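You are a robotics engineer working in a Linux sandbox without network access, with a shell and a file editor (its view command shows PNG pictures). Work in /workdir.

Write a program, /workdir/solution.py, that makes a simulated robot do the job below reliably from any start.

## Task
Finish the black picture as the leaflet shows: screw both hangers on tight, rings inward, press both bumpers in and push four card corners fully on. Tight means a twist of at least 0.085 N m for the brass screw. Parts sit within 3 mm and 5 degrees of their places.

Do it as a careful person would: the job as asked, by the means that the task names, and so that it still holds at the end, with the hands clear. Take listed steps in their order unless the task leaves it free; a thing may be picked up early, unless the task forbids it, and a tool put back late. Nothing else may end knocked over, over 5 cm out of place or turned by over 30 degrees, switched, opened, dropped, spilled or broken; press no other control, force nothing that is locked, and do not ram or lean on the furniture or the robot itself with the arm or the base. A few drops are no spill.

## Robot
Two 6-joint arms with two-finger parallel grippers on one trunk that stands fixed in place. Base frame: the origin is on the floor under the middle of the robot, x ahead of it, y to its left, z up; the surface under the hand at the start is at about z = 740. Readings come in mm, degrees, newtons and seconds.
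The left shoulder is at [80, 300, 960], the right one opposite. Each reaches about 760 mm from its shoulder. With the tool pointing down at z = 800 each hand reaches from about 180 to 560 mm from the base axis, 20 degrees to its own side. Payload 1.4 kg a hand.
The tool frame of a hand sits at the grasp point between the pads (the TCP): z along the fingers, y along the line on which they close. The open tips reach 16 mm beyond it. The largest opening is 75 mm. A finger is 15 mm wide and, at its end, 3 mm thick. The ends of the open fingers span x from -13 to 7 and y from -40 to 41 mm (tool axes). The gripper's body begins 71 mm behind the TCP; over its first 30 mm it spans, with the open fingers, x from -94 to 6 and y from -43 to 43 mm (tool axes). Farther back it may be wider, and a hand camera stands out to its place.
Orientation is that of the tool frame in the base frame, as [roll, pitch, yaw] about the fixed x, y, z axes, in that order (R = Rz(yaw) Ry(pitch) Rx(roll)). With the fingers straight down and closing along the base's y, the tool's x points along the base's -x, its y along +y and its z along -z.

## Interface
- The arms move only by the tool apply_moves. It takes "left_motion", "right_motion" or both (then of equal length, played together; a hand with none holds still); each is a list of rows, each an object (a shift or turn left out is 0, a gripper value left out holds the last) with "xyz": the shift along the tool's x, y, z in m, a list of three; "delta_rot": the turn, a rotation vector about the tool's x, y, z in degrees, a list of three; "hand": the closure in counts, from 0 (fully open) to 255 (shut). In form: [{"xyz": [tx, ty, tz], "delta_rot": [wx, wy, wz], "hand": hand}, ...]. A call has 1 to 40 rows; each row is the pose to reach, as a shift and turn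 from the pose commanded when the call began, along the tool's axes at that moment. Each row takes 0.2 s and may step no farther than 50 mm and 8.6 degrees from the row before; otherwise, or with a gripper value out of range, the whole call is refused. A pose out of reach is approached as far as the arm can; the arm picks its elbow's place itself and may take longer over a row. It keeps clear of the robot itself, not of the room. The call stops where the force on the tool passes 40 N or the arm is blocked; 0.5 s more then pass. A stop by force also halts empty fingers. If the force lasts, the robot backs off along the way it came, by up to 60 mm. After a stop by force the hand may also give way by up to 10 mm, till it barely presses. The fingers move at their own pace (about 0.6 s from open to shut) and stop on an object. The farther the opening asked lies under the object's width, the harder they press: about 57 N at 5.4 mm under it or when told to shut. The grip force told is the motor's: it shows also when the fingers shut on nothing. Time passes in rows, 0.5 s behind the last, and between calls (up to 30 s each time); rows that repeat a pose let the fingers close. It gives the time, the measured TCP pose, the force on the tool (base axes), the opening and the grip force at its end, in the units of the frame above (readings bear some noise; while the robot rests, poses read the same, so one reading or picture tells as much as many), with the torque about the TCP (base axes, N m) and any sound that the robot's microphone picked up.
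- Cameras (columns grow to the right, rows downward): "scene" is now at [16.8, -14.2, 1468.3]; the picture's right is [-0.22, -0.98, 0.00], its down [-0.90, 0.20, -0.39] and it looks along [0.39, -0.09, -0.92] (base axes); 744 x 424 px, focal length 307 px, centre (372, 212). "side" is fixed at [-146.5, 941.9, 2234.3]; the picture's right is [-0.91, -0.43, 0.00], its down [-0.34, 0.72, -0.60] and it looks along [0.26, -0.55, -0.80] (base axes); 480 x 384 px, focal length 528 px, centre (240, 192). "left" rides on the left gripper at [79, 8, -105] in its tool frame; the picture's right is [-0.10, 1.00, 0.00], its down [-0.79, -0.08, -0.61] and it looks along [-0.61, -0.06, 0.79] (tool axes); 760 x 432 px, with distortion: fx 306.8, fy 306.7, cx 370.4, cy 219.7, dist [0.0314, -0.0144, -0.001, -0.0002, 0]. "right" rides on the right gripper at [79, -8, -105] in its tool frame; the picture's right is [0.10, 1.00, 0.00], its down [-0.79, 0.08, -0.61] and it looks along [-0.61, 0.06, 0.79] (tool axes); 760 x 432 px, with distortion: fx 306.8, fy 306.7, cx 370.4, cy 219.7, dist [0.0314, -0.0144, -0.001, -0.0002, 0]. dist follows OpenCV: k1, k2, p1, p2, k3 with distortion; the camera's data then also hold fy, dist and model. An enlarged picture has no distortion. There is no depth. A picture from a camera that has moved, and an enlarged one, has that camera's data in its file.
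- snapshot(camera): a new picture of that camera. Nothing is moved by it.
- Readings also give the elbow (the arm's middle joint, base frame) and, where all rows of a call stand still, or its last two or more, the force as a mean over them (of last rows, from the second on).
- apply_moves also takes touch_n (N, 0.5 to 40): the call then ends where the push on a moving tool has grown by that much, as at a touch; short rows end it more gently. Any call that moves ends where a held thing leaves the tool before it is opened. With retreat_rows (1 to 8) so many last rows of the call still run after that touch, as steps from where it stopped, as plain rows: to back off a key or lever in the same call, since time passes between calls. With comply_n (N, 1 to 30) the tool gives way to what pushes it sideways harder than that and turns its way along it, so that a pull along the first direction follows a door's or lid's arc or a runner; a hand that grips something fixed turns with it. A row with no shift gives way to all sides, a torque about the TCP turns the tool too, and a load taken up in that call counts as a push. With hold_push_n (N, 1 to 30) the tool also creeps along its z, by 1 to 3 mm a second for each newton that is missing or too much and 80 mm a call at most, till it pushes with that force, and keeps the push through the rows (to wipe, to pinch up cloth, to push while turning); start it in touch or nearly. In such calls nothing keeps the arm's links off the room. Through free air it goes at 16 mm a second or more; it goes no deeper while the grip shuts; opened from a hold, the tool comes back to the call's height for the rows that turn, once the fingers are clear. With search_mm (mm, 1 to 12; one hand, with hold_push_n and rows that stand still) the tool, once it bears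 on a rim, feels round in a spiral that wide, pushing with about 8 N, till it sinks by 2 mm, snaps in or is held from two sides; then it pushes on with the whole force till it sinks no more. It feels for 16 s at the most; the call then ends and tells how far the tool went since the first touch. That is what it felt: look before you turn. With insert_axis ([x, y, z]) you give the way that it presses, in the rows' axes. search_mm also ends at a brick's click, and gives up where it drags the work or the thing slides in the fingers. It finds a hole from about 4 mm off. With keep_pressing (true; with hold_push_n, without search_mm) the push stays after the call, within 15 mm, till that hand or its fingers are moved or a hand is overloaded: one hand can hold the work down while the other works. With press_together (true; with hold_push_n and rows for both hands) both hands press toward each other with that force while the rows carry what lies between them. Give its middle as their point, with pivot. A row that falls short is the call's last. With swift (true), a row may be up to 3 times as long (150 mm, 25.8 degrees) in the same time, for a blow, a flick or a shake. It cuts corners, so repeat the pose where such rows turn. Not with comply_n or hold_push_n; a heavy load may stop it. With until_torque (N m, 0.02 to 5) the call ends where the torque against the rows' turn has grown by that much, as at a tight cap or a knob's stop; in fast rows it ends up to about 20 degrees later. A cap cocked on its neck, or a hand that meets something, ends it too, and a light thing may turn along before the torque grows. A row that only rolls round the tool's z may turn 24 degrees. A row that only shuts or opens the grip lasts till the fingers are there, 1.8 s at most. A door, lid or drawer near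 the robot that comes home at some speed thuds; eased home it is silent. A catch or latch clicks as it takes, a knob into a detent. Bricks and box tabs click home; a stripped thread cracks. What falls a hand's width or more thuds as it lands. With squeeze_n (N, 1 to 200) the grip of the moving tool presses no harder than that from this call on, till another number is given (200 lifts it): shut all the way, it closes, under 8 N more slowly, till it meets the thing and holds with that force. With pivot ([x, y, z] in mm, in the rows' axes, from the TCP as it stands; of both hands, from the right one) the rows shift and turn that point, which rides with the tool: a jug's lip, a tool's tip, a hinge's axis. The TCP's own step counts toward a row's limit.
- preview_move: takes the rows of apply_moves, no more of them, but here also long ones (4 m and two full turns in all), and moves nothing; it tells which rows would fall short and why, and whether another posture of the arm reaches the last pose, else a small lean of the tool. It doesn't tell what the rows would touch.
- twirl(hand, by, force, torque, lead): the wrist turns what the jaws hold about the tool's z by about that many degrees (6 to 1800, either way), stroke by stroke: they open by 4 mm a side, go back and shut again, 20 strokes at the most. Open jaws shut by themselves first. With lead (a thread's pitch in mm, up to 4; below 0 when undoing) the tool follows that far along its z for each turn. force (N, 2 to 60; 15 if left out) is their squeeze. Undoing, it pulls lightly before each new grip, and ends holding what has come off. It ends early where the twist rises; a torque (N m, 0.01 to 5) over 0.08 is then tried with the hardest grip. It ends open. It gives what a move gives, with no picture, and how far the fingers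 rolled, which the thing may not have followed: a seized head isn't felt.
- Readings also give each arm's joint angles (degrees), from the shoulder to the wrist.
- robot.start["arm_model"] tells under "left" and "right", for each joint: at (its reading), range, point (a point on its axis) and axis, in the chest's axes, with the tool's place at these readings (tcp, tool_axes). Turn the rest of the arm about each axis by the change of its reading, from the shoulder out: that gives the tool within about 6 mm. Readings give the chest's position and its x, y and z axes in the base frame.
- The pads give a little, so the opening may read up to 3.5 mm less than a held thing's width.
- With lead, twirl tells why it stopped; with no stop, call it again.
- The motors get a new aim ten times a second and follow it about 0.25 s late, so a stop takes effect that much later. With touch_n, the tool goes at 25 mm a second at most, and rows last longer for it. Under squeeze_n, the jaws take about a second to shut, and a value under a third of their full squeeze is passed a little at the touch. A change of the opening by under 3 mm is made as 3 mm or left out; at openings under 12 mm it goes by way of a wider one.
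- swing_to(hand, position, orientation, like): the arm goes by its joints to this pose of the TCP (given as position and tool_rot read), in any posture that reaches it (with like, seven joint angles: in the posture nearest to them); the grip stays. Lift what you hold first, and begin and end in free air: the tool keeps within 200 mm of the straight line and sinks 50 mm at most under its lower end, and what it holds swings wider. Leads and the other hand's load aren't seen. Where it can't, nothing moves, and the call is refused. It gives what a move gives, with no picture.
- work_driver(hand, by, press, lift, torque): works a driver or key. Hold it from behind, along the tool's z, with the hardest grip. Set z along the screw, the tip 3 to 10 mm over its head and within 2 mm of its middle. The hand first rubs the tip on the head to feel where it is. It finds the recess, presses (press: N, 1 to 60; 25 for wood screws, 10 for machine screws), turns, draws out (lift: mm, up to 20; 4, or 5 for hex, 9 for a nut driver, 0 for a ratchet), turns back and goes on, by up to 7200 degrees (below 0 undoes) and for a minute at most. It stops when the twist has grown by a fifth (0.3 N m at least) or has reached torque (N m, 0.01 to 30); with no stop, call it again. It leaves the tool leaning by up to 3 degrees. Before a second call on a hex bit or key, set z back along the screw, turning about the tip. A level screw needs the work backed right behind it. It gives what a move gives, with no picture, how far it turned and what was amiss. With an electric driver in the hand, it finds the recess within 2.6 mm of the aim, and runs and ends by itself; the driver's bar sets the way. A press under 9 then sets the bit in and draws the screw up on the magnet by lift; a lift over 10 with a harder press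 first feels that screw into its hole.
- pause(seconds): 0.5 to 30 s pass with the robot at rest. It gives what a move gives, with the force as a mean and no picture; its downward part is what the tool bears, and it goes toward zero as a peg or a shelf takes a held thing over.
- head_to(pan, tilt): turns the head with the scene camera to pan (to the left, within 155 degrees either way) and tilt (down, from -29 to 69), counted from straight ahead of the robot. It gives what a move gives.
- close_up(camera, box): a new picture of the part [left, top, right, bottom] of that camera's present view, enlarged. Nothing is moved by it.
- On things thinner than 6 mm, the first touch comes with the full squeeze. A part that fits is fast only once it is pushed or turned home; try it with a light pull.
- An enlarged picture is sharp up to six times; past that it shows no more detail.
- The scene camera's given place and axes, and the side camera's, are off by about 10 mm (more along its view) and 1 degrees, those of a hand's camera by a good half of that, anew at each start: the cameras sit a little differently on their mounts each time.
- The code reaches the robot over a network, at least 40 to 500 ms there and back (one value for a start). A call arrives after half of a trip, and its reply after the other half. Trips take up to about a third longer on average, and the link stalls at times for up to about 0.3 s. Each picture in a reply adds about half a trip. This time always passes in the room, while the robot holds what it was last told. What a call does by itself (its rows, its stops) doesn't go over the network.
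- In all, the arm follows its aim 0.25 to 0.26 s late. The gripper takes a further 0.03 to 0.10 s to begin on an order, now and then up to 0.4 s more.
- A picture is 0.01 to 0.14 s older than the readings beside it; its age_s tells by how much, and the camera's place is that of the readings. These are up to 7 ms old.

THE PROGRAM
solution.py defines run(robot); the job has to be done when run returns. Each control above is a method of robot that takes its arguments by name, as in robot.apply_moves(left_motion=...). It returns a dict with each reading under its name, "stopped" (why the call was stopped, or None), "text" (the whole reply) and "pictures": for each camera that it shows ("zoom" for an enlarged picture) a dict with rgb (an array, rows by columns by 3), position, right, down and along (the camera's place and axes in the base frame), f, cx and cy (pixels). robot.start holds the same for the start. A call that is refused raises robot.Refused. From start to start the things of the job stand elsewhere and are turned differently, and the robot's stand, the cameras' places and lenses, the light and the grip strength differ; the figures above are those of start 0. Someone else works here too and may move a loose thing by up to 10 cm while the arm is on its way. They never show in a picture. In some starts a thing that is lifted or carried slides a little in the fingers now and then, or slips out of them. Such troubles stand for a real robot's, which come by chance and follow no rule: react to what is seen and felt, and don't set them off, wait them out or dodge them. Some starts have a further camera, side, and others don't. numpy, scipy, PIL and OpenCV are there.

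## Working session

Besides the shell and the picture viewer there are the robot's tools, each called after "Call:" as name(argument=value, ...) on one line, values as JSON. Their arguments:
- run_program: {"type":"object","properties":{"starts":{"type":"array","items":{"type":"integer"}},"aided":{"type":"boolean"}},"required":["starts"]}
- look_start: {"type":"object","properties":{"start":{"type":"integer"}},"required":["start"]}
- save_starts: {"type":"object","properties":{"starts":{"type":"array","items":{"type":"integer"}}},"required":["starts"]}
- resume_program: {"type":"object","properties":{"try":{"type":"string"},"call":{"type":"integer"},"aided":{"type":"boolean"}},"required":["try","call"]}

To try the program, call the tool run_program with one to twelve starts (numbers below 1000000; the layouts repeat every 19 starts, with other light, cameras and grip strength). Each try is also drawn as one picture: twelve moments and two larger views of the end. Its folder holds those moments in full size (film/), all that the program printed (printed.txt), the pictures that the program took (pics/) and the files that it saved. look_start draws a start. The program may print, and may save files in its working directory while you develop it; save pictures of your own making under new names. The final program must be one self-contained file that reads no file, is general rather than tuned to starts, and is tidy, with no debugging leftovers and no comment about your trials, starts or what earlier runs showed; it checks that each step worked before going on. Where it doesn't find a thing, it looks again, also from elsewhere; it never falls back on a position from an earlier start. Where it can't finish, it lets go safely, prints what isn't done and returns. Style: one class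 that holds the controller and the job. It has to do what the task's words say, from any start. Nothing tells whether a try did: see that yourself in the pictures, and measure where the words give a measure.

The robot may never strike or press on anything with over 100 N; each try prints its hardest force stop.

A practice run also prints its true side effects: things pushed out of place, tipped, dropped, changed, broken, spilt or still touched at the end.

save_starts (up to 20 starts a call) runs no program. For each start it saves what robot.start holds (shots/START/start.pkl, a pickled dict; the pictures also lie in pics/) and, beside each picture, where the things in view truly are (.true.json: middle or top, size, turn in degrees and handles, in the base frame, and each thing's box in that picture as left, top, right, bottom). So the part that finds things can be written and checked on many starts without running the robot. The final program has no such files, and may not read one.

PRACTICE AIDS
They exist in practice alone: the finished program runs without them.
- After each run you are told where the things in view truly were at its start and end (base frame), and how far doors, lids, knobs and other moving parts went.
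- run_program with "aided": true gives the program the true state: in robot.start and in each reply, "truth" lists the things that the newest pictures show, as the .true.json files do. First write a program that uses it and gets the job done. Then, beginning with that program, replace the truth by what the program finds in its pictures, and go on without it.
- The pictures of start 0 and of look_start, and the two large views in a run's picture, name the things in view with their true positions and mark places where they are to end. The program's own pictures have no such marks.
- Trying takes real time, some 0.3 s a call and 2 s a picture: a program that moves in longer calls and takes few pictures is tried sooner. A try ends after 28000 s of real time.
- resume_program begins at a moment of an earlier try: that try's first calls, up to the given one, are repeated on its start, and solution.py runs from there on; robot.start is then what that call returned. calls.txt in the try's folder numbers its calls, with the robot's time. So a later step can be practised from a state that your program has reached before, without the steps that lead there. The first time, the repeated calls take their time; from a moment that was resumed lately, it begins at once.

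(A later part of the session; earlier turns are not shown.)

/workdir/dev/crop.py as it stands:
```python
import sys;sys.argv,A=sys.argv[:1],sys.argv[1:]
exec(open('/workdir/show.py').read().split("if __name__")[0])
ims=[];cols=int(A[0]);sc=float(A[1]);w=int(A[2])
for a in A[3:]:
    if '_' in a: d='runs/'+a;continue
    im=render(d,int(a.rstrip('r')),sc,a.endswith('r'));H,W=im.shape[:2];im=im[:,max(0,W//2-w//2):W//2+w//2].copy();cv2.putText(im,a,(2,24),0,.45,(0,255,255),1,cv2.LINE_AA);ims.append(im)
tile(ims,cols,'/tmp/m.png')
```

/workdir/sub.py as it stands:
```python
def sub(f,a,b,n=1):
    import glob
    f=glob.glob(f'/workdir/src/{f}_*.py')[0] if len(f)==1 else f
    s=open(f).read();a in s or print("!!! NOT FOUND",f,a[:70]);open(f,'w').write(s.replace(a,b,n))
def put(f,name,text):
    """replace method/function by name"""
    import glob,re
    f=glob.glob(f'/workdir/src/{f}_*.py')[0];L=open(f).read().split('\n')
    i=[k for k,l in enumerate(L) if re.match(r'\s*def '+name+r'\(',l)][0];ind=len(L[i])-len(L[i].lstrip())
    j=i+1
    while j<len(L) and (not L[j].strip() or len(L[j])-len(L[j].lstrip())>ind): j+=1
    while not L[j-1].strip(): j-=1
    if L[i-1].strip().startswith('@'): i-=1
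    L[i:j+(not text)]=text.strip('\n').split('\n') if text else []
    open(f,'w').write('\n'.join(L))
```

Call:
run_program(starts=[113,95,97,98], aided=true)

```text
start 113: the program ran to its end; ended at 580 s after 329 calls; force stops 0; side effects: hang tools power is still touched; picture: runs/051_start113/film.png
truly, at the start (base frame, mm): corner protector middle [287.0, 284.0, 754.0], turned 180.0 degrees; corner protector middle [286.0, 184.0, 754.0], turned 180.0 degrees; corner protector middle [402.0, 183.0, 754.0], turned 180.0 degrees; corner protector middle [403.0, 283.0, 754.0], turned 180.0 degrees; strap hanger middle [298.0, -334.0, 762.0], turned 71.0 degrees; strap hanger middle [200.0, -422.0, 751.0], turned 135.0 degrees; brass screw middle [293.0, -262.0, 748.0], turned -116.0 degrees; wall bumper middle [216.0, -364.0, 759.0], turned -85.0 degrees; brass screw middle [371.0, -352.0, 759.0], turned 44.0 degrees; wall bumper middle [204.0, -306.0, 747.0], turned -90.0 degrees; electric cross screwdriver middle [430.0, -410.0, 910.0], turned -90.0 degrees; way bar (green end pushed in: it drives in; red: o middle [425.0, -410.0, 859.0], slid to 5.0 (shut -5.0, open 5.0); corner board middle [344.0, 233.0, 745.0], turned -90.0 degrees; electric cross screwdriver shaft middle [430.0, -411.0, 806.0], turned to -0.0 degrees (shut 0.0, open 360.0); black picture frame middle [350.0, -66.0, 813.0], turned -90.0 degrees; hanger board middle [345.0, -381.0, 748.0], turned -90.0 degrees
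truly, at the end (base frame, mm): corner protector middle [287.0, 284.0, 754.0], turned 180.0 degrees; corner protector middle [286.0, 184.0, 754.0], turned 180.0 degrees; corner protector middle [402.0, 183.0, 754.0], turned 180.0 degrees; corner protector middle [403.0, 283.0, 754.0], turned 180.0 degrees; strap hanger middle [386.0, 8.0, 835.0], turned -90.0 degrees; strap hanger middle [386.0, -143.0, 835.0], turned 90.0 degrees; brass screw middle [385.0, 18.0, 831.0], turned -146.0 degrees; wall bumper middle [216.0, -364.0, 759.0], turned -85.0 degrees; brass screw middle [385.0, -152.0, 831.0], turned -127.0 degrees; wall bumper middle [204.0, -306.0, 747.0], turned -90.0 degrees; electric cross screwdriver middle [432.0, -410.0, 993.0], turned -89.0 degrees; way bar (green end pushed in: it drives in; red: o middle [427.0, -410.0, 942.0], slid to 5.0 (shut -5.0, open 5.0); electric cross screwdriver shaft middle [431.0, -411.0, 889.0], turned to 0.1 degrees (shut 0.0, open 360.0); tool block middle [430.0, -411.0, 786.0], turned -90.0 degrees; hanger board middle [345.0, -381.0, 748.0], turned -90.0 degrees; corner board middle [344.0, 233.0, 745.0], turned -90.0 degrees
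truly, parts that move: way bar (green end pushed in: it drives in; red: o slides from -5 (shut) to 5 (open) mm: 5 at the start, 5 to 5 on the way, 5 at the end; electric cross screwdriver shaft turns from 0 (shut) to 360 (open) degrees: -0 at the start, -0 to 0.1 on the way, 0.1 at the end
EXC

start 95: the program ran to its end; ended at 309 s after 192 calls; force stops 0; side effects: hang tools power is still touched; picture: runs/051_start95/film.png
truly, at the start (base frame, mm): corner protector middle [275.0, 308.0, 754.0], turned 175.0 degrees; corner protector middle [267.0, 208.0, 754.0], turned 175.0 degrees; corner protector middle [382.0, 199.0, 754.0], turned 175.0 degrees; corner protector middle [391.0, 298.0, 754.0], turned 175.0 degrees; strap hanger middle [227.0, -336.0, 762.0], turned 23.0 degrees; strap hanger middle [274.0, -434.0, 762.0], turned 14.0 degrees; brass screw middle [311.0, -306.0, 759.0], turned 37.0 degrees; wall bumper middle [441.0, -325.0, 759.0], turned -62.0 degrees; brass screw middle [408.0, -333.0, 759.0], turned 83.0 degrees; wall bumper middle [249.0, -518.0, 748.0], turned -101.0 degrees; electric cross screwdriver middle [430.0, -410.0, 910.0], turned -90.0 degrees; way bar (green end pushed in: it drives in; red: o middle [425.0, -410.0, 859.0], slid to 5.0 (shut -5.0, open 5.0); corner board middle [329.0, 253.0, 745.0], turned -95.0 degrees; black picture frame middle [350.0, -66.0, 813.0], turned -90.0 degrees; electric cross screwdriver shaft middle [430.0, -411.0, 806.0], turned to -0.0 degrees (shut 0.0, open 360.0); hanger board middle [345.0, -381.0, 748.0], turned -90.0 degrees
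truly, at the end (base frame, mm): corner protector middle [275.0, 308.0, 754.0], turned 175.0 degrees; corner protector middle [267.0, 208.0, 754.0], turned 175.0 degrees; corner protector middle [382.0, 199.0, 754.0], turned 175.0 degrees; corner protector middle [391.0, 298.0, 754.0], turned 175.0 degrees; strap hanger middle [386.0, -141.0, 835.0], turned 89.0 degrees; strap hanger middle [386.0, 11.0, 835.0], turned -89.0 degrees; brass screw middle [385.0, -151.0, 831.0], turned -43.0 degrees; wall bumper middle [441.0, -325.0, 759.0], turned -62.0 degrees; brass screw middle [385.0, 19.0, 831.0], turned 142.0 degrees; wall bumper middle [249.0, -518.0, 748.0], turned -101.0 degrees; electric cross screwdriver middle [430.0, -410.0, 991.0], turned -89.0 degrees; way bar (green end pushed in: it drives in; red: o middle [425.0, -410.0, 940.0], slid to 5.0 (shut -5.0, open 5.0); electric cross screwdriver shaft middle [430.0, -411.0, 887.0], turned to -0.1 degrees (shut 0.0, open 360.0); tool block middle [429.0, -411.0, 786.0], turned -90.0 degrees; hanger board middle [345.0, -381.0, 748.0], turned -90.0 degrees; corner board middle [329.0, 253.0, 745.0], turned -95.0 degrees
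truly, parts that move: way bar (green end pushed in: it drives in; red: o slides from -5 (shut) to 5 (open) mm: 5 at the start, 5 to 5 on the way, 5 at the end; electric cross screwdriver shaft turns from 0 (shut) to 360 (open) degrees: -0 at the start, -0.1 to -0 on the way, -0.1 at the end
EXC

start 97: the program ran to its end; ended at 417 s after 276 calls; force stops 0; side effects: hang tools power is still touched; picture: runs/051_start97/film.png
truly, at the start (base frame, mm): corner protector middle [499.0, 293.0, 754.0], turned -179.0 degrees; corner protector middle [500.0, 193.0, 754.0], turned -179.0 degrees; corner protector middle [616.0, 194.0, 754.0], turned -179.0 degrees; corner protector middle [615.0, 294.0, 754.0], turned -179.0 degrees; strap hanger middle [380.0, -379.0, 751.0], turned 19.0 degrees; strap hanger middle [447.0, -436.0, 762.0], turned -5.0 degrees; brass screw middle [570.0, -290.0, 759.0], turned -49.0 degrees; wall bumper middle [555.0, -379.0, 759.0], turned 170.0 degrees; brass screw middle [436.0, -372.0, 759.0], turned -175.0 degrees; wall bumper middle [465.0, -298.0, 759.0], turned 70.0 degrees; electric cross screwdriver middle [615.0, -417.0, 910.0], turned -91.0 degrees; corner board middle [557.0, 243.0, 745.0], turned -89.0 degrees; way bar (green end pushed in: it drives in; red: o middle [610.0, -417.0, 859.0], slid to 5.0 (shut -5.0, open 5.0); hanger board middle [531.0, -387.0, 748.0], turned -91.0 degrees
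truly, at the end (base frame, mm): corner protector middle [499.0, 293.0, 754.0], turned -179.0 degrees; corner protector middle [500.0, 193.0, 754.0], turned -179.0 degrees; corner protector middle [616.0, 194.0, 754.0], turned -179.0 degrees; corner protector middle [615.0, 294.0, 754.0], turned -179.0 degrees; strap hanger middle [545.0, -142.0, 835.0], turned 90.0 degrees; strap hanger middle [546.0, 8.0, 835.0], turned -88.0 degrees; wall bumper middle [555.0, -379.0, 759.0], turned 170.0 degrees; brass screw middle [545.0, -153.0, 831.0], turned -106.0 degrees; wall bumper middle [465.0, -298.0, 759.0], turned 70.0 degrees; electric cross screwdriver middle [615.0, -417.0, 985.0], turned -90.0 degrees; way bar (green end pushed in: it drives in; red: o middle [610.0, -417.0, 934.0], slid to 5.0 (shut -5.0, open 5.0); electric cross screwdriver shaft middle [614.0, -418.0, 881.0], turned to 0.0 degrees (shut 0.0, open 360.0); tool block middle [614.0, -418.0, 786.0], turned -91.0 degrees; hanger board middle [531.0, -387.0, 748.0], turned -91.0 degrees; black picture frame middle [510.0, -68.0, 813.0], turned -90.0 degrees; picture cradle middle [510.0, -67.0, 777.0], turned -90.0 degrees
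truly, parts that move: way bar (green end pushed in: it drives in; red: o slides from -5 (shut) to 5 (open) mm: 5 at the start, 5 to 5 on the way, 5 at the end; electric cross screwdriver shaft turns from 0 (shut) to 360 (open) degrees: -0 at the start, -0 to -0 on the way, 0 at the end
EXC

start 98: the program ran to its end; ended at 405 s after 278 calls; force stops 0; side effects: hang tools power is still touched; picture: runs/051_start98/film.png
truly, at the start (base frame, mm): corner protector middle [482.0, 405.0, 754.0], turned -178.0 degrees; corner protector middle [485.0, 305.0, 754.0], turned -178.0 degrees; corner protector middle [601.0, 309.0, 754.0], turned -178.0 degrees; corner protector middle [598.0, 409.0, 754.0], turned -178.0 degrees; strap hanger middle [392.0, -227.0, 751.0], turned 1.0 degrees; strap hanger middle [486.0, -323.0, 762.0], turned 127.0 degrees; brass screw middle [455.0, -203.0, 759.0], turned 160.0 degrees; wall bumper middle [406.0, -262.0, 748.0], turned 9.0 degrees; brass screw middle [412.0, -302.0, 748.0], turned 65.0 degrees; wall bumper middle [441.0, -419.0, 748.0], turned -169.0 degrees; corner board middle [541.0, 357.0, 745.0], turned -88.0 degrees; electric cross screwdriver middle [630.0, -310.0, 910.0], turned -90.0 degrees; black picture frame middle [550.0, 34.0, 813.0], turned -90.0 degrees; way bar (green end pushed in: it drives in; red: o middle [625.0, -310.0, 859.0], slid to 5.0 (shut -5.0, open 5.0); hanger board middle [545.0, -281.0, 748.0], turned -90.0 degrees; picture cradle middle [550.0, 34.0, 777.0], turned -90.0 degrees
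truly, at the end (base frame, mm): corner protector middle [482.0, 405.0, 754.0], turned -178.0 degrees; corner protector middle [485.0, 305.0, 754.0], turned -178.0 degrees; corner protector middle [601.0, 309.0, 754.0], turned -178.0 degrees; corner protector middle [598.0, 409.0, 754.0], turned -178.0 degrees; strap hanger middle [546.0, -43.0, 835.0], turned 89.0 degrees; strap hanger middle [546.0, 107.0, 835.0], turned -94.0 degrees; brass screw middle [546.0, 118.0, 831.0], turned 137.0 degrees; brass screw middle [546.0, -52.0, 831.0], turned 83.0 degrees; wall bumper middle [441.0, -419.0, 748.0], turned -169.0 degrees; electric cross screwdriver middle [629.0, -310.0, 987.0], turned -89.0 degrees; way bar (green end pushed in: it drives in; red: o middle [624.0, -310.0, 936.0], slid to 5.0 (shut -5.0, open 5.0); electric cross screwdriver shaft middle [628.0, -310.0, 883.0], turned to 0.0 degrees (shut 0.0, open 360.0); tool block middle [628.0, -311.0, 786.0], turned -90.0 degrees; hanger board middle [545.0, -281.0, 748.0], turned -90.0 degrees; black picture frame middle [511.0, 33.0, 813.0], turned -90.0 degrees; hanger leaflet middle [883.0, -24.0, 873.0], turned -81.0 degrees
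truly, parts that move: way bar (green end pushed in: it drives in; red: o slides from -5 (shut) to 5 (open) mm: 5 at the start, 5 to 5 on the way, 5 at the end; electric cross screwdriver shaft turns from 0 (shut) to 360 (open) degrees: -0 at the start, -0 to -0 on the way, 0 at the end
EXC
```

```bash
cd /workdir; tail -16 runs/051_start95/out.txt | cut -c1-200; ./ov 051 | cut -c1-160 | head -60; cat src/j_driver.py
```

```text
    self.drive(next(arm for arm in self.arms if arm.held), screw)
    ~~~~~~~~~~^^^^^^^^^^^^^^^^^^^^^^^^^^^^^^^^^^^^^^^^^^^^^^^^^^^
  File "solution.py", line 1955, in drive
    self.set_bit(arm, screw)
    ~~~~~~~~~~~~^^^^^^^^^^^^
  File "solution.py", line 1936, in set_bit
    bit = self.hold_ease(arm, self.driver, [screw.pose @ shift(z=16)], [hold], ROUND)[1][0, 0] @ arm.grip
          ~~~~~~~~~~~~~~^^^^^^^^^^^^^^^^^^^^^^^^^^^^^^^^^^^^^^^^^^^^^^^^^^^^^^^^^^^^^
  File "solution.py", line 1218, in hold_ease
    grips, openings, worth, graze = (np.array([getattr(hold, key) for hold in holds])
    ^^^^^^^^^^^^^^^^^^^^^^^^^^^^^
  File "solution.py", line 1218, in <genexpr>
    grips, openings, worth, graze = (np.array([getattr(hold, key) for hold in holds])
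                                               ~~~~~~~^^^^^^^^^^^
AttributeError: 'types.SimpleNamespace' object has no attribute 'graze'
wall 608.1152267456055 cpu 41.89355891 views 100
--- runs/051_start113
88:right screw: no hanger is found
125:right screw: the hanger is not where it was
244:    try: experiment(spy)
247:    try: job.run()
269:AttributeError: 'types.SimpleNamespace' object has no attribute 'graze'
270:wall 1228.3328800201416 cpu 154.301804377 views 166
   FINAL left bumper [ -28.21 -331.55 -77.93 1.43 -0.13 0. ] 0	 TRUE [ -36. -269. -78.8] yaw -90.0 tilt 90
   FINAL right bumper [ -29.74 -210.12 -70.48 0.14 -89.4 -0. ] 0	 TRUE [ -36. -209. -78.8] yaw -90.0 tilt 90
   FINAL upper left corner [-45.37 277.25 -63.68 85.38 -35.06 34.82] 0	 TRUE [-48.75 174.25 -59. ] yaw 180.0 tilt 90
   FINAL upper right corner [-161.62 424.56 -63.64 -84.72 -34.59 -35. ] 0	 TRUE [-48.75 325.75 -59. ] yaw 180.0 tilt 90
   FINAL lower left corner [ 34.23 177.88 -63.76 85.24 35.69 -35.49] 0	 TRUE [ 36.75 175.25 -59. ] yaw 180.0 tilt 90
   FINAL lower right corner [147.3 323.4 -63.11 -83.76 34.09 35.33] 0	 TRUE [ 36.75 326.75 -59. ] yaw 180.0 tilt 90
--- runs/051_start95
172:    try: experiment(spy)
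175:    try: job.run()
197:AttributeError: 'types.SimpleNamespace' object has no attribute 'graze'
198:wall 608.1152267456055 cpu 41.89355891 views 100
   FINAL left hanger [ 0.09 0.97 -0.02 0.21 0.04 1.19] 0	 TRUE [ 1. 2. -0.3] yaw -89.0 tilt 0
   FINAL left bumper [ 6.86 -480.85 -62.5 168.89 61.51 0. ] 0	 TRUE [ 201. -289. -66.8] yaw -62.0 tilt 0
   FINAL right bumper [ 200.23 -229.26 -67.34 1. -0.17 -0. ] 0	 TRUE [ 201. -229. -66.8] yaw -62.0 tilt 0
   FINAL upper left corner [-55.78 291.01 -63.3 83.34 -38.51 31.4 ] 0	 TRUE [-68.75 189.25 -59. ] yaw 175.0 tilt 90
   FINAL upper right corner [-171.55 447.29 -63.26 -86.45 -31.56 -38.79] 0	 TRUE [-68.75 340.75 -59. ] yaw 175.0 tilt 90
   FINAL lower left corner [132.28 191.32 -63.37 87.04 32.38 -38.68] 0	 TRUE [ 17.75 198.25 -59. ] yaw 175.0 tilt 90
   FINAL lower right corner [ 16.58 347.67 -63.45 -82.5 38.41 32.2 ] 0	 TRUE [ 17.75 349.75 -59. ] yaw 175.0 tilt 90
--- runs/051_start97
193:    try: experiment(spy)
196:    try: job.run()
218:AttributeError: 'types.SimpleNamespace' object has no attribute 'graze'
219:wall 836.5615441799164 cpu 50.719446435 views 113
   FINAL left screw [ 0. 0. 0.02 0. 0. -0. ] 0	 TRUE [ 0. -170. 0.] yaw -106.0 tilt 0
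   FINAL left bumper [ 154.96 -341.5 -67.61 0.14 -0.17 0. ] 0	 TRUE [ 65. -260. -66.8] yaw 70.0 tilt 0
   FINAL right bumper [ 65.32 -199.8 -67.64 0.47 -0.25 0. ] 0	 TRUE [ 65. -200. -66.8] yaw 70.0 tilt 0
   FINAL upper left corner [ 7.77 288.71 -63.22 85.68 -34.6 35.66] 0	 TRUE [ 5.25 186.25 -59. ] yaw -179.0 tilt 90
   FINAL upper right corner [-107.53 334.04 -63.29 -84.26 -35.55 -34.46] 0	 TRUE [ 5.25 337.75 -59. ] yaw -179.0 tilt 90
   FINAL lower left corner [205.27 188.58 -63.32 85.08 36.1 -34.53] 0	 TRUE [ 90.75 185.25 -59. ] yaw -179.0 tilt 90
   FINAL lower right corner [ 85.13 433.9 -62.42 -84.37 34.08 35.6 ] 0	 TRUE [ 90.75 336.75 -59. ] yaw -179.0 tilt 90
--- runs/051_start98
196:    try: experiment(spy)
199:    try: job.run()
221:AttributeError: 'types.SimpleNamespace' object has no attribute 'graze'
222:wall 829.9184513092041 cpu 55.339521221 views 118
   FINAL left hanger [-0.84 0.24 -0.01 0.08 -0.03 -0.39] 0	 TRUE [ 0. -1. -0.3] yaw -94.0 tilt 0
   FINAL left bumper [ 40.15 -481.88 -62.48 75.75 163.16 -0. ] 0	 TRUE [ 40. -482. -77.8] yaw -169.0 tilt 180
   FINAL right bumper [ 5.35 -264.62 -78. 0.44 -0.24 0. ] 0	 TRUE [ 40. -422. -77.8] yaw -169.0 tilt 180
   FINAL upper left corner [-11.5 303.35 -63.38 85.73 -33.65 36.68] 0	 TRUE [-10.75 200.25 -59. ] yaw -178.0 tilt 90
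   FINAL upper right corner [-127.44 445.89 -63.56 -84.09 -36.53 -33.47] 0	 TRUE [-10.75 351.75 -59. ] yaw -178.0 tilt 90
   FINAL lower left corner [188.54 203.25 -63.35 84.51 36.99 -33.46] 0	 TRUE [ 74.75 196.25 -59. ] yaw -178.0 tilt 90
   FINAL lower right corner [ 72.53 345.8 -63.48 -85.5 33.64 37.06] 0	 TRUE [ 74.75 347.75 -59. ] yaw -178.0 tilt 90
    # ------------------------------------------------------------ the driver

    def driver_hold(self):
        """The arm, hold and tool pose with which the driver gets from its block to both screws."""
        driver, choices = self.driver, []
        heads = np.array([self.picture @ shift(*hole, z) for hole in SCREW_HOLES for z in (0, 15)])
        for arm in self.arms:
            at_work = self.hold_ease(arm, driver, heads, DRIVER.holds, ROUND)[0].min(0)
            for hold, ease in zip(DRIVER.holds, at_work):
                for tool in driver.pose @ DRIVER.alike @ inverse(hold.grip) if ease > 0 else ():
                    way = np.array([tool, tool @ shift(z=-55), shift(z=85) @ tool])
                    at_block = self.ease(arm, way, FULL_OPENING, ('driver',)).min()
                    choices.append((min(ease, at_block) + 0.1 * (ease + at_block), arm, hold, tool))
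        self.require(choices and max(choice[0] for choice in choices) > 0, 'no hold gets the driver to the screws')
        return max(choices, key=lambda choice: choice[0])

    def take_driver(self):
        """Draws the driver out of its block. Gives the arm that holds it."""
        if self.driver.pose is None and not self.find_driver(self.look()):
            self.driver.pose = None
            self.require(False, 'the driver is not found')
        driver = self.driver
        _, arm, hold, tool = self.driver_hold()
        self.approach(arm, tool @ shift(z=np.array([-90.0, -75, -60, -52])), FULL_OPENING)
        doubt, seen = spread(6, 6, 3, 1, 1, 5), driver.pose
        for distance in (45, 0):
            view = self.look(arm)
            fit = align(view, DRIVER, seen, spread(5, 5, 3, 0.7, 0.7, 4), (10, 6, 3, 2))
            print('   driver', gap(fit.pose, seen), round(fit.score, 2), 'v', view.index, hold.pitch)  # DEV
            if fit.score < 0.5:
                self.lose(driver)
            seen, doubt = merge(seen, doubt, fit, view.pose[:3, 3])
            tool = self.tool_for(DRIVER, seen, hold.grip, tool)
            self.glide(arm, tool @ shift(z=-distance))
        self.settle(arm, tool, (0, 0, 0), 0.8, (1, 1, 1))
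        self.set_jaws(arm, 0)
        self.send(arm, np.array([arm.aim] * 2))
        arm.held, arm.hold, arm.grip = driver, hold, inverse(self.tool(arm)) @ seen
        self.require(self.holding(arm), 'the fingers missed the driver')
        arm.weight = 3.0
        del self.boxes['driver']
        for height in (10, 40, 85):
            self.push(arm, shift(z=height) @ tool, arm.grip[:3, 3], (0, 0, 0))
        return arm

    def stow_driver(self, arm):
        """Puts the driver back into the hole in its block."""
        home = self.driver.pose
        self.approach(arm, shift(z=np.array([102.0, 94, 86])) @ home @ inverse(arm.grip))
        self.find_tip(arm, BLOCK_HOLE, home)
        tip = arm.grip[:3, 3]
        for tool in shift(*np.vstack([np.zeros(3), circle(6, count=6)]).T) @ home @ inverse(arm.grip):
            self.glide(arm, shift(z=76) @ tool, shift(z=71) @ tool)
            self.settle(arm, shift(z=70) @ tool, tip, 1.2)
            self.glide(arm, shift(z=52) @ tool, stride=4, learn=0)
            where(self, arm, tool, tip, 'stow')  # DEV
            if carry(self.tool(arm), tip)[2] < home[2, 3] + 58:
                break
        else:
            self.glide(arm, shift(z=80) @ tool)
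            self.require(False, "the hole in the driver's block is not found")
        self.glide(arm, shift(z=25) @ tool, shift(z=-1) @ tool, stride=10, learn=0)
        where(self, arm, tool, tip, 'stow')  # DEV
        arm.held, arm.weight = None, 0.0
        self.push(arm, self.tool(arm), tip, (0, 0, 0))
        self.set_jaws(arm, FULL_OPENING)
        self.glide(arm, self.tool(arm) @ shift(z=-55), stride=16)
        self.set_box('driver', home, *DRIVER.room)

    def find_tip(self, arm, model, pose):
        """Corrects the driver's grip by where two cameras see its tip, against the round thing that it hangs over.

        Gives the cameras that stay on watch.
        """
        point, high = carry(pose, model.loops[0][0].mean(0)), self.tool(arm)
        doubt, sights, lookouts = spread(6, 6, 4), [], {}
        for looker in [None] + [self.other(arm)] * 3:
            if looker and not (len(sights) < 2 and self.glide(arm, high) and self.watch(looker, high @ arm.grip, point, sights)):
                break
            lookout = Record(looker=looker, model=model, pose=pose, point=point, tool=self.tool(arm),
                             view=self.look_at(looker, point + (0, 0, 16), 32))
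            self.glide(arm, shift(z=0.6 * (point - (high @ arm.grip)[:3, 3])[2]) @ high)
            before, doubt = doubt, self.check_tip(arm, [lookout], doubt, 14, 1)
            if doubt is not before:
                sights.append(unit(point - lookout.view.pose[:3, 3]))
                lookouts[looker is None] = lookout
        return list(lookouts.values())

    def check_tip(self, arm, lookouts, doubt, reach=4, lengthwise=10):
        """Turns the driver's grip till the tip is where the lookouts see it. Gives the doubt left about its place."""
        for lookout in lookouts:
            model, point, tool = lookout.model, lookout.point, self.tool(arm)
            view = self.look_at(lookout.looker, point + (0, 0, 16), 32)
            fit = self.refit(view, model, lookout.pose, 10, spread(3, 3, 3, 0.7, 0.7, 1))
            bits = shift(*carry(fit.pose @ inverse(lookout.pose), point) - point) @ np.array([lookout.tool, tool]) @ arm.grip
            area, error = find_moved([lookout.view, view], [[carry(bit, piece) for piece in BIT.pieces] for bit in bits],
                                     [carry(fit.pose, piece) for piece in model.pieces], carry(bits[1], (0, 0, 12)), reach)
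            sight = unit(point - view.pose[:3, 3])
            level = unit(np.cross(sight, (0, 0, 1)))
            across = np.array([level / 0.25, np.cross(sight, level) / lengthwise])
            print('   tip', across @ error * (0.25, lengthwise), 'sight', sight, round(area), round(float(fit.score), 2), 'v', view.index)  # DEV
            VIEWS[view.index]['fits'].append(('bit', inverse(view.pose) @ shift(*error) @ bits[1], area))  # DEV
            if area > 25 and fit.score * fit.seen > 0.42:
                doubt = inverse(inverse(doubt) + across.T @ across)
                step, lever = doubt @ across.T @ across @ error, tool[:3, :3] @ arm.grip[:3, 3]
                arm.grip = inverse(tool) @ stepped(tool @ arm.grip, np.r_[step, np.degrees(np.cross(lever, step)) / (lever @ lever)])
        return doubt

    def watch(self, arm, bit, point, sights):
        """Takes the hand's camera to where it sees the point under the bit, across the earlier lines of sight."""
        self.set_box('bit', bit, (-30, -30, 0), (30, 30, 230))
        joints, cameras = self.viewpoints(arm, point, (230.0, 280.0, 330.0, 400.0), 22, ('bit',))
        lines = np.linspace(point, cameras[:, :3, 3], 12, axis=1)
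        centres, radii = self.spheres(self.other(arm), self.other(arm).joints)
        clear = (norm(lines[:, :, None] - centres) - radii).min((1, 2), initial=99) > 12
        ways = point - cameras[:, :3, 3]
        merit = (-norm(ways) / 500 - self.effort(arm, joints) / 400 + 0.3 * self.random.random(len(ways))
                 - 2 * ((unit(ways) @ np.reshape(sights or [(0, 0, 1)], (-1, 3)).T)**2).max(1))
        arrived = any(self.travel(arm, goal, FULL_OPENING) for goal in joints[clear][np.argsort(-merit[clear])[:3]])
        del self.boxes['bit']
        return arrived

    def set_bit(self, arm, screw):
        """Sets the bit into the screw's recess under a light push."""
        screw.pose = self.picture @ shift(*screw.seat[:2, 3], (inverse(self.picture) @ screw.pose)[2, 3])
        hold = Record(grip=arm.grip, opening=arm.opening, worth=1)
        bit = self.hold_ease(arm, self.driver, [screw.pose @ shift(z=16)], [hold], ROUND)[1][0, 0] @ arm.grip
        for _ in range(2):
            self.approach(arm, shift(z=np.array([40.0, 32, 24])) @ bit @ inverse(arm.grip))
            lookouts, trim = self.find_tip(arm, SCREW_HEAD, screw.pose), np.zeros(2)
            self.require(lookouts, 'the screw and the bit are not seen')
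            for rehearsals in [(1, 1 / 2), (1 / 2,), (1 / 2,)]:
                for height, learn in [(5, learn) for learn in rehearsals] + [(-5.5, 0)]:
                    self.swoop(arm, shift(*trim) @ bit @ inverse(arm.grip), arm.grip[:3, 3], height, learn)
                    if learn < 1:
                        self.check_tip(arm, lookouts, spread(0.7, 0.7, 0.2))
                    miss = (self.tool(arm) @ arm.grip - bit)[:3, 3]
                    print('   over' if learn else 'set', miss, 'trim', trim, '#', self.robot.n); learn < 1 and truth(self, 'shaft')  # DEV
                if norm(miss[:2]) < 1.5:
                    return
                trim = np.clip(trim - 0.4 * miss[:2], -2, 2)
        self.require(False, 'the bit does not find the recess')

    def drive(self, arm, screw):
        """Presses the driver into the screw, which starts it, till its clutch clicks."""
        self.set_bit(arm, screw)
        self.park(self.other(arm))
        tool, tip, force, sunk = self.tool(arm), arm.grip[:3, 3], 5, np.zeros(3)
        for _ in range(30):
            self.push(arm, shift(z=sunk[2] - 1) @ tool, tip, (0, 0, -force), hold=6)
            before, sunk = sunk, carry(self.tool(arm), tip) - carry(tool, tip)
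            screw.tight = 'click' in self.reply['text']
            if _ < 2 or screw.tight or _ % 6 == 5: where(self, arm, tool, tip, force); truth(self, 'shaft', *['brass'] * screw.tight)  # DEV
            if screw.tight or not self.holding(arm) or norm(sunk[:2]) > 6 or sunk[2] < -SCREW_TRAVEL - 6:
                break
            force = min(force + 2 * (force < 10 or before[2] - sunk[2] < 0.5), 17)
        screw.pose = self.picture @ screw.seat @ shift(z=-SCREW_TRAVEL) if screw.tight else screw.pose
        self.require(self.holding(arm), 'the driver has left the hand')
        self.withdraw(arm, shift(*sunk * (0.5, 0.5, 1)) @ tool)
        truth(self, 'brass', 'hanger')  # DEV
        self.require(screw.tight, 'the driver did not click')

    def withdraw(self, arm, tool):
        """Takes the twist off the bit and lifts it out of the screw, seeing to it that the picture stays down."""
        tip = arm.grip[:3, 3]
        for untwist in (2, 5, 0, 8, -3, 12):
            slack = stepped(tool @ shift(*tip), (0, 0, 0, 0, 0, untwist)) @ shift(*-tip)
            self.push(arm, slack, tip, (0, 0, -0.5), hold=2)
            where(self, arm, tool, tip, f'untwist {untwist}'); truth(self, 'shaft')  # DEV
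            for height in (12, 19, 26):
                self.push(arm, shift(z=height) @ slack, tip, (0, 0, 0), 4)
                where(self, arm, tool, tip, f'up {height}'); truth(self, 'shaft')  # DEV
                if not self.track_picture(5):
                    break
            else:
                return
        self.require(False, 'the bit sticks in the screw')
```

```bash
cd /workdir && python3 - <<'EOF'
exec(open('/workdir/sub.py').read())
sub('j', "hold = Record(grip=arm.grip, opening=arm.opening, worth=1)", "hold = Record(grip=arm.grip, opening=arm.opening, worth=1, graze=0)")
EOF
for s in 98 95 97 113; do echo == $s; grep -n "OFFSET .* hanger\|review .* hanger\|^square\|^STEP\|^move\|TRUTH.*hanger" runs/051_start$s/out.txt | sed 's/  */ /g' | cut -c1-150; done
```

```text
== 98
23:STEP draw_picture cradle # 40 88.1
29:STEP mount_hanger left screw # 74 129.2
30:move left hanger right 21.6 30.0 1.12 relay # 74 129.2
37:move left hanger left 21.6 -20.0 1.1 # 91 158.2
59: OFFSET left hanger [ 0.11 0.1 -0.01 0.04 0.03 0.38] TRUE [ 0. 1. -0.3] yaw -90.0 tilt 0
60:move left screw left 9 -40.0 0.81 # 122 198.6
69: OFFSET left hanger [ 0.24 0.54 0. 0.03 -0.09 0.44] TRUE [ 0. 1. -0.3] yaw -90.0 tilt 0
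97: OFFSET left hanger [-0.33 0.5 -0.01 0.02 -0.02 0.36] TRUE [-1. 1. -0.3] yaw -89.0 tilt 0
99: review left hanger [-0.51 -0.25 -0. 0.05 0. -0.76] 0.66 0.79 v 71
100:STEP mount_hanger right screw # 173 263.3
101:move right hanger right 21.6 -10.0 1.1 relay # 173 263.3
108:move right hanger right 21.6 -40.0 1.02 # 193 295.2
132: OFFSET right hanger [-0.02 -0.32 0.01 -0.07 -0.07 -0.29] TRUE [ 0. 0. -0.3] yaw 90.0 tilt 0
133:move right screw right 9 -30.0 0.66 # 227 338.1
142: OFFSET right hanger [-0.67 -0.87 0.04 -0.06 -0.21 -0.83] TRUE [ 0. 0. -0.3] yaw 90.0 tilt 0
167: OFFSET right hanger [ 0.38 -0.63 0.04 -0.07 -0.22 2.04] TRUE [ 0. -1. -0.3] yaw 89.0 tilt 0
169: review right hanger [-1.1 0.12 -0. -0.04 -0.01 -3.08] 0.75 0.81 v 115
170:STEP tighten left screw # 266 386.0
== 95
26:STEP draw_picture cradle # 38 78.8
27:STEP mount_hanger left screw # 40 86.3
28:move left hanger right 21.6 -35.0 0.82 relay # 40 86.3
35:move left hanger left 21.6 -10.0 1.22 # 54 113.3
55: OFFSET left hanger [-0.02 2.19 -0.02 0.06 -0.05 1.25] TRUE [ 0. 2. -0.3] yaw -89.0 tilt 0
56:move left screw right 9 30.0 0.98 # 83 154.2
65: OFFSET left hanger [ 0.25 2.38 -0.02 0.09 -0.04 1.53] TRUE [ 0. 2. -0.3] yaw -89.0 tilt 0
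87: OFFSET left hanger [ 0.48 1.28 -0.02 0.13 0.07 0.97] TRUE [ 1. 2. -0.3] yaw -89.0 tilt 0
89: review left hanger [-0.39 -0.31 -0. 0.08 -0.03 0.21] 0.73 0.81 v 62
90:STEP mount_hanger right screw # 120 210.1
91:move right hanger right 21.6 20.0 0.99 # 120 210.1
111: OFFSET right hanger [ 0.19 0.17 0.02 -0.02 0.06 -0.08] TRUE [ 1. 0. -0.3] yaw 90.0 tilt 0
112:move right screw right 9 10.0 1.23 # 146 245.5
121: OFFSET right hanger [ 0.07 0.34 0.02 0.01 0.07 -0.15] TRUE [ 1. 0. -0.3] yaw 90.0 tilt 0
143: OFFSET right hanger [ 0.1 0.39 0.02 0.02 0.09 -1.28] TRUE [ 1. 0. -0.3] yaw 89.0 tilt 0
145: review right hanger [-0.11 -0.13 -0. -0.02 -0.01 -0.26] 0.67 0.79 v 97
146:STEP tighten left screw # 182 292.9
== 97
25:STEP draw_picture cradle # 39 91.3
31:STEP mount_hanger left screw # 76 137.8
32:move left hanger right 21.6 -10.0 1.1 relay # 76 137.8
39:move left hanger left 21.6 -40.0 0.79 # 98 173.2
61: OFFSET left hanger [-0.48 -0.1 -0.02 0.13 0.02 1.09] TRUE [ 0. 0. -0.3] yaw -90.0 tilt 0
62:move left screw right 9 -30.0 1.04 # 137 225.9
71: OFFSET left hanger [-0.36 -0.97 -0.02 0.15 0.1 0.46] TRUE [ 0. 0. -0.3] yaw -90.0 tilt 0
96: OFFSET left hanger [-0.18 -0.22 -0.02 0.16 0.14 0.32] TRUE [ 0. 0. -0.3] yaw -90.0 tilt 0
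98: review left hanger [-0.16 0.38 -0. 0.05 0.02 -0.26] 0.73 0.81 v 68
99:STEP mount_hanger right screw # 182 289.1
100:move right hanger right 21.6 -30.0 0.71 # 182 289.1
122: OFFSET right hanger [ 0.54 -0.25 -0.03 -0.15 -0.04 -0.35] TRUE [ 0. -1. -0.3] yaw 90.0 tilt 0
123:move right screw right 9 -30.0 1.15 # 211 327.6
132: OFFSET right hanger [ 0.38 -0.1 -0.05 -0.25 -0.01 -1.43] TRUE [ 0. -1. -0.3] yaw 90.0 tilt 0
154: OFFSET right hanger [ 0.15 -0.11 -0.06 -0.29 0.05 -8.1 ] TRUE [ 2. 0. -0.3] yaw 82.0 tilt 0
155:square right hanger right 21.6 -30.0 1.01 # 246 373.8
158: OFFSET right hanger [ 0.13 -0.27 -0.07 -0.26 0.04 -8.15] TRUE [ 2. 0. -0.3] yaw 82.0 tilt 0
161: OFFSET right hanger [-0.53 0.94 0.16 -0.2 -0. -0.23] TRUE [-1. 1. 0.7] yaw 90.0 tilt 0
164: OFFSET right hanger [-0.44 0.24 -0.02 -0.11 0. 0.03] TRUE [ 0. 1. -0.3] yaw 90.0 tilt 0
166: review right hanger [-0.23 0.51 -0. -0.01 0.02 -0.4 ] 0.71 0.79 v 110
167:STEP tighten left screw # 264 397.0
== 113
19:STEP draw_picture cradle # 46 129.6
20:STEP mount_hanger left screw # 48 136.7
21:move left hanger right 21.6 5.0 1.14 # 48 136.7
43: OFFSET left hanger [ 0.28 -0.97 0. 0.08 -0.02 -1.01] TRUE [ 0. 0. -0.3] yaw -90.0 tilt 0
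44:move left screw right 9 -20.0 1.12 # 80 183.3
53: OFFSET left hanger [ 0.39 -0.89 0. 0.11 -0.04 -1.14] TRUE [ 0. 0. -0.3] yaw -90.0 tilt 0
84: OFFSET left hanger [ 0.74 -0.34 0. 0.17 -0.02 -1.91] TRUE [ 0. 0. -0.3] yaw -90.0 tilt 0
86: review left hanger [-0.53 0.37 -0. 0.06 -0. 1.33] 0.77 0.82 v 72
87:STEP mount_hanger right screw # 127 248.7
95:STEP mount_hanger right screw # 144 312.1
96:move right hanger right 2 20.0 0.25 relay # 144 312.1
103:move right hanger right 21.6 -37.5 0.62 # 163 353.7
129: review right hanger [-0.62 -0.37 -0. 0.02 0. 11.54] 0.32 1.0 v 107
132:STEP mount_hanger right screw # 199 405.1
133:move right hanger right 21.6 -37.5 0.53 # 199 405.1
155: OFFSET right hanger [-1.22 -3.14 -0. -0.16 0.02 -0.13] TRUE [-1. -4. -0.3] yaw 89.0 tilt 0
156:move right hanger right 21.6 15.0 1.11 # 231 448.4
180: OFFSET right hanger [ 0.66 0.1 -0.01 0.03 -0.03 0.68] TRUE [ 1. -1. -0.3] yaw 90.0 tilt 0
181:move right screw right 9 35.0 1.07 # 275 502.1
190: OFFSET right hanger [ 0.56 0.29 -0.01 0.09 -0.06 0.74] TRUE [ 1. -1. -0.3] yaw 90.0 tilt 0
215: OFFSET right hanger [ 0.79 -0.28 -0.01 0.01 -0.08 0.23] TRUE [ 1. -1. -0.3] yaw 90.0 tilt 0
217: review right hanger [-0.38 -0.11 -0. -0.06 -0.01 -0.81] 0.75 0.78 v 163
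218:STEP tighten left screw # 316 559.7
```

```bash
cd /workdir && sed -n '1,24p;84,135p' runs/051_start113/out.txt | sed 's/  */ /g; s/np.float64//g' | cut -c1-190
```

```text
 board 0.78 0.76 750.5 [ 0.85 -2.39 -0.55 0.09 0. -0.03]
 board 0.85 0.76 749.4 [ 1.26 -0.5 -1.64 -0.11 0. -0.43]
 spot screw [ 277.34 -264.26 739.95] 1.0 0.8 v 5
 spot screw [ 355.58 -354.48 750.37] 1.0 0.74 v 5
 spot hanger [ 279.14 -345.61 750.62] 1.0 0.66 v 5
 spot hanger [ 279.21 -345.7 750.42] 1.0 0.65 v 5
 spot hanger [ 279.2 -345.67 750.48] 1.0 0.65 v 5
 spot corner [268.54 281.83 749.82] 1.0 0.73 v 15
 spot corner [384.42 280.87 749.96] 1.0 0.72 v 15
 spot corner [270.11 181.7 749.74] 1.0 0.76 v 15
 spot corner [383.73 180.73 749.89] 1.0 0.72 v 15
 spot corner [270.63 181.85 749.29] 1.0 0.78 v 15
 spot corner [387.7 281.12 749.32] 1.0 0.84 v 15
 spot corner [270.65 181.86 749.24] 1.0 0.79 v 15
 spot corner [271.45 282. 749.36] 1.0 0.83 v 15
 spot corner [267.62 181.7 749.59] 1.0 0.68 v 15
 spot corner [383.11 180.74 749.75] 1.0 0.69 v 15
== checkpoint call 46 t=129.6
STEP draw_picture cradle # 46 129.6
STEP mount_hanger left screw # 48 136.7
move left hanger right 21.6 5.0 1.14 # 48 136.7
 first left hanger [-1.02 -1.71 0.85 0.1 0.06 -0.81] 0.68 v 31
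 see left hanger [-0.39 0.51 -0.13 0.1 0.18 -0.27] 0.61 1.0 v 32
 see left hanger [-0.49 -1.26 -0.27 -0.24 0.73 -0.56] 0.55 1.0 v 33
 OFFSET left hanger [ 0.74 -0.34 0. 0.17 -0.02 -1.91] TRUE [ 0. 0. -0.3] yaw -90.0 tilt 0
 track [-0.12 -0.36 0. -0. -0. 0.01] 0.95 0.94 tilt 0.06 v 71
 review left hanger [-0.53 0.37 -0. 0.06 -0. 1.33] 0.77 0.82 v 72
STEP mount_hanger right screw # 127 248.7
right screw: no hanger is found
TROUBLE
== checkpoint call 127 t=248.7
 track [ 0. 0.01 -0. -0. -0. 0.01] 0.95 0.94 tilt 0.04 v 73
 spot bumper [ 194.47 -309.34 747.52] 0.01 0.71 v 86
 spot hanger [ 192.02 -436.41 753.31] 0.5 0.62 v 86
 spot bumper [ 195.94 -370.77 740.07] 1.0 0.8 v 86
STEP mount_hanger right screw # 144 312.1
move right hanger right 2 20.0 0.25 relay # 144 312.1
 first right hanger [ 1.93 2.52 0.83 -0.82 0.15 0.69] 0.78 v 87
 see right hanger [-0.31 0.18 0.77 0.06 0.03 0.16] 0.59 1.0 v 88
 see right hanger [-0.31 0.01 0.24 -0.31 0.31 0.47] 0.56 1.0 v 89
 pinch 0.55 3 w 0.7 [-0.14 0.05 -0.33 -0.41 0.19 -0.14]
 held [-0.34 0.18 -0.11 0.54 0.22 -0.27] 0.64 0.64 0.81 0.7 v 90
 held [ 0.29 0.07 0.08 0.42 0.02 -0.49] 0.65 0.65 0.81 0.7 v 91
move right hanger right 21.6 -37.5 0.62 # 163 353.7
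 first right hanger [-1.3 -0.03 -0.02 0.14 0.2 0.38] 0.77 v 92
 see right hanger [-0.79 -0.22 1.16 -1.35 0.02 -1.06] 0.58 1.0 v 93
 see right hanger [-0.56 0.66 0.06 -0.62 -0.88 0.76] 0.56 1.0 v 94
 pinch 0.8 2 w 22.1 [ 0.18 0.03 -0.59 -0.4 -0.09 -0.12]
 held [ 0.11 0.09 -0.24 -0.27 -0.99 -0.52] 0.61 0.61 0.96 22.1 v 95
 held [ 0.21 0.42 0.28 -1.26 1.23 -1.65] 0.62 0.62 0.96 22.1 v 96
 picture [ 0.01 -1.98 -0.25 -0.02 -0.51 -0.13] 0.85 0.54 v 97
 swoop [ 1.9 -0.72 2.9 ] # 177
 picture [-0.72 -1.39 -0.28 -0.14 -0.52 0. ] 0.83 0.52 v 98
 swoop [-0.51 -1.42 1.83] # 179
 picture [-0.55 -1.59 -0.12 -0.12 -0.55 -0.07] 0.84 0.52 v 99
 swoop [0.79 0.13 0.67] # 181
 held [-0.09 -0.07 0.1 0.4 -0.13 0.1 ] 0.57 0.57 0.97 22.1 v 100
 picture [-0.87 -1.42 -0.42 -0.12 -0.56 -0.05] 0.84 0.52 v 101
 gauge [ 1. -0.05 0.94]
 picture [-0.87 -1.43 -0.41 -0.11 -0.57 -0.05] 0.83 0.52 v 102
 slid [ 1.02 -0.09 0.22 0.12 -0.16 0.27] # 184
 picture [-0.81 -1.53 -0.43 -0.09 -0.5 -0.08] 0.84 0.52 v 103
 slid [ 0.24 0.07 0.16 0.18 -0.4 -0.04] # 188
 picture [-0.4 -1.98 -1.23 -0.15 -0.39 0.01] 0.85 0.55 v 104
 see right hanger [ 0.02 3.05 0. -0.01 0.02 -0.86] 0.33 1.0 v 105
right screw: the hanger is not where it was
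TROUBLE
== checkpoint call 192 t=392.4
 track [ 0.16 0.04 -0. -0. -0. 0.08] 0.95 0.94 tilt 0.03 v 106
 review right hanger [-0.62 -0.37 -0. 0.02 0. 11.54] 0.32 1.0 v 107
 SEAT upper right corner [0.59 0.6 0.15 1. ] False v 108 TRUE [-48.75 324.75 -59. ] yaw 180.0 tilt 90
 examine [ 366.62 -135.73 830.87] [('hanger', (0.49), (0.68)), ('hanger', (0.49), (0.68)), ('hanger', (0.49), (0.68)), ('hanger', (0.5), (0.67)), ('hanger', (0.5), (0.67))] v 110
STEP mount_hanger right screw # 199 405.1
move right hanger right 21.6 -37.5 0.53 # 199 405.1
 first right hanger [ 0.58 -0.05 -0.24 -0.5 0.77 -1.36] 0.79 v 111
 see right hanger [-0.22 0.05 0.24 0.69 -0.35 -2.78] 0.56 1.0 v 112
```

```bash
cd /workdir && sed -n '142,170p' runs/051_start98/out.txt | grep -v "picture\|swoop" | sed 's/  */ /g; s/np.float64//g' | cut -c1-170; python3 dev/crop.py 3 1 520 051_start113 100 103 104 105 107 110
```

```text
 OFFSET right hanger [-0.67 -0.87 0.04 -0.06 -0.21 -0.83] TRUE [ 0. 0. -0.3] yaw 90.0 tilt 0
 held [ 0.2 -0.02 -0.31 0.04 -0.02 0.04] 0.72 0.72 0.79 7.8 v 101
 gauge [ 2.24 -0.86 -0.1 ]
 held [ 0.2 0.02 -0.28 -0.23 0.07 0.04] 0.75 0.75 0.78 7.8 v 106
 tried [ 0.49 -1.58 2.07] aim [-0.31 -0.4 ] trim [0. 0.] TRUE [ 1. -1. 2.] yaw 84.0 tilt 0
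 held [-0.02 -0.09 -0.17 0.27 -0.67 0. ] 0.7 0.7 0.8 7.8 v 108
 rubbed [ 0.09 0.05 -0.17] 0 TRUE [0. 0. 0.] yaw 83.0 tilt 0
 see right screw [-0.2 0.01 0. 0.48 -0.41 -0.02] 0.72 0.93 v 111
 OFFSET right screw [-0.2 0.01 0. 0.49 -0.4 -0. ] TRUE [0. 0. 0.] yaw 83.0 tilt 0
 see right hanger [ 0.57 -0.65 0. -0.02 -0.01 2.87] 0.47 0.85 v 113
 OFFSET right hanger [ 0.38 -0.63 0.04 -0.07 -0.22 2.04] TRUE [ 0. -1. -0.3] yaw 89.0 tilt 0
 track [ 0.35 -0.32 -0. -0. 0. -0.51] 0.89 0.87 tilt 0.38 v 114
 review right hanger [-1.1 0.12 -0. -0.04 -0.01 -3.08] 0.75 0.81 v 115
STEP tighten left screw # 266 386.0
```

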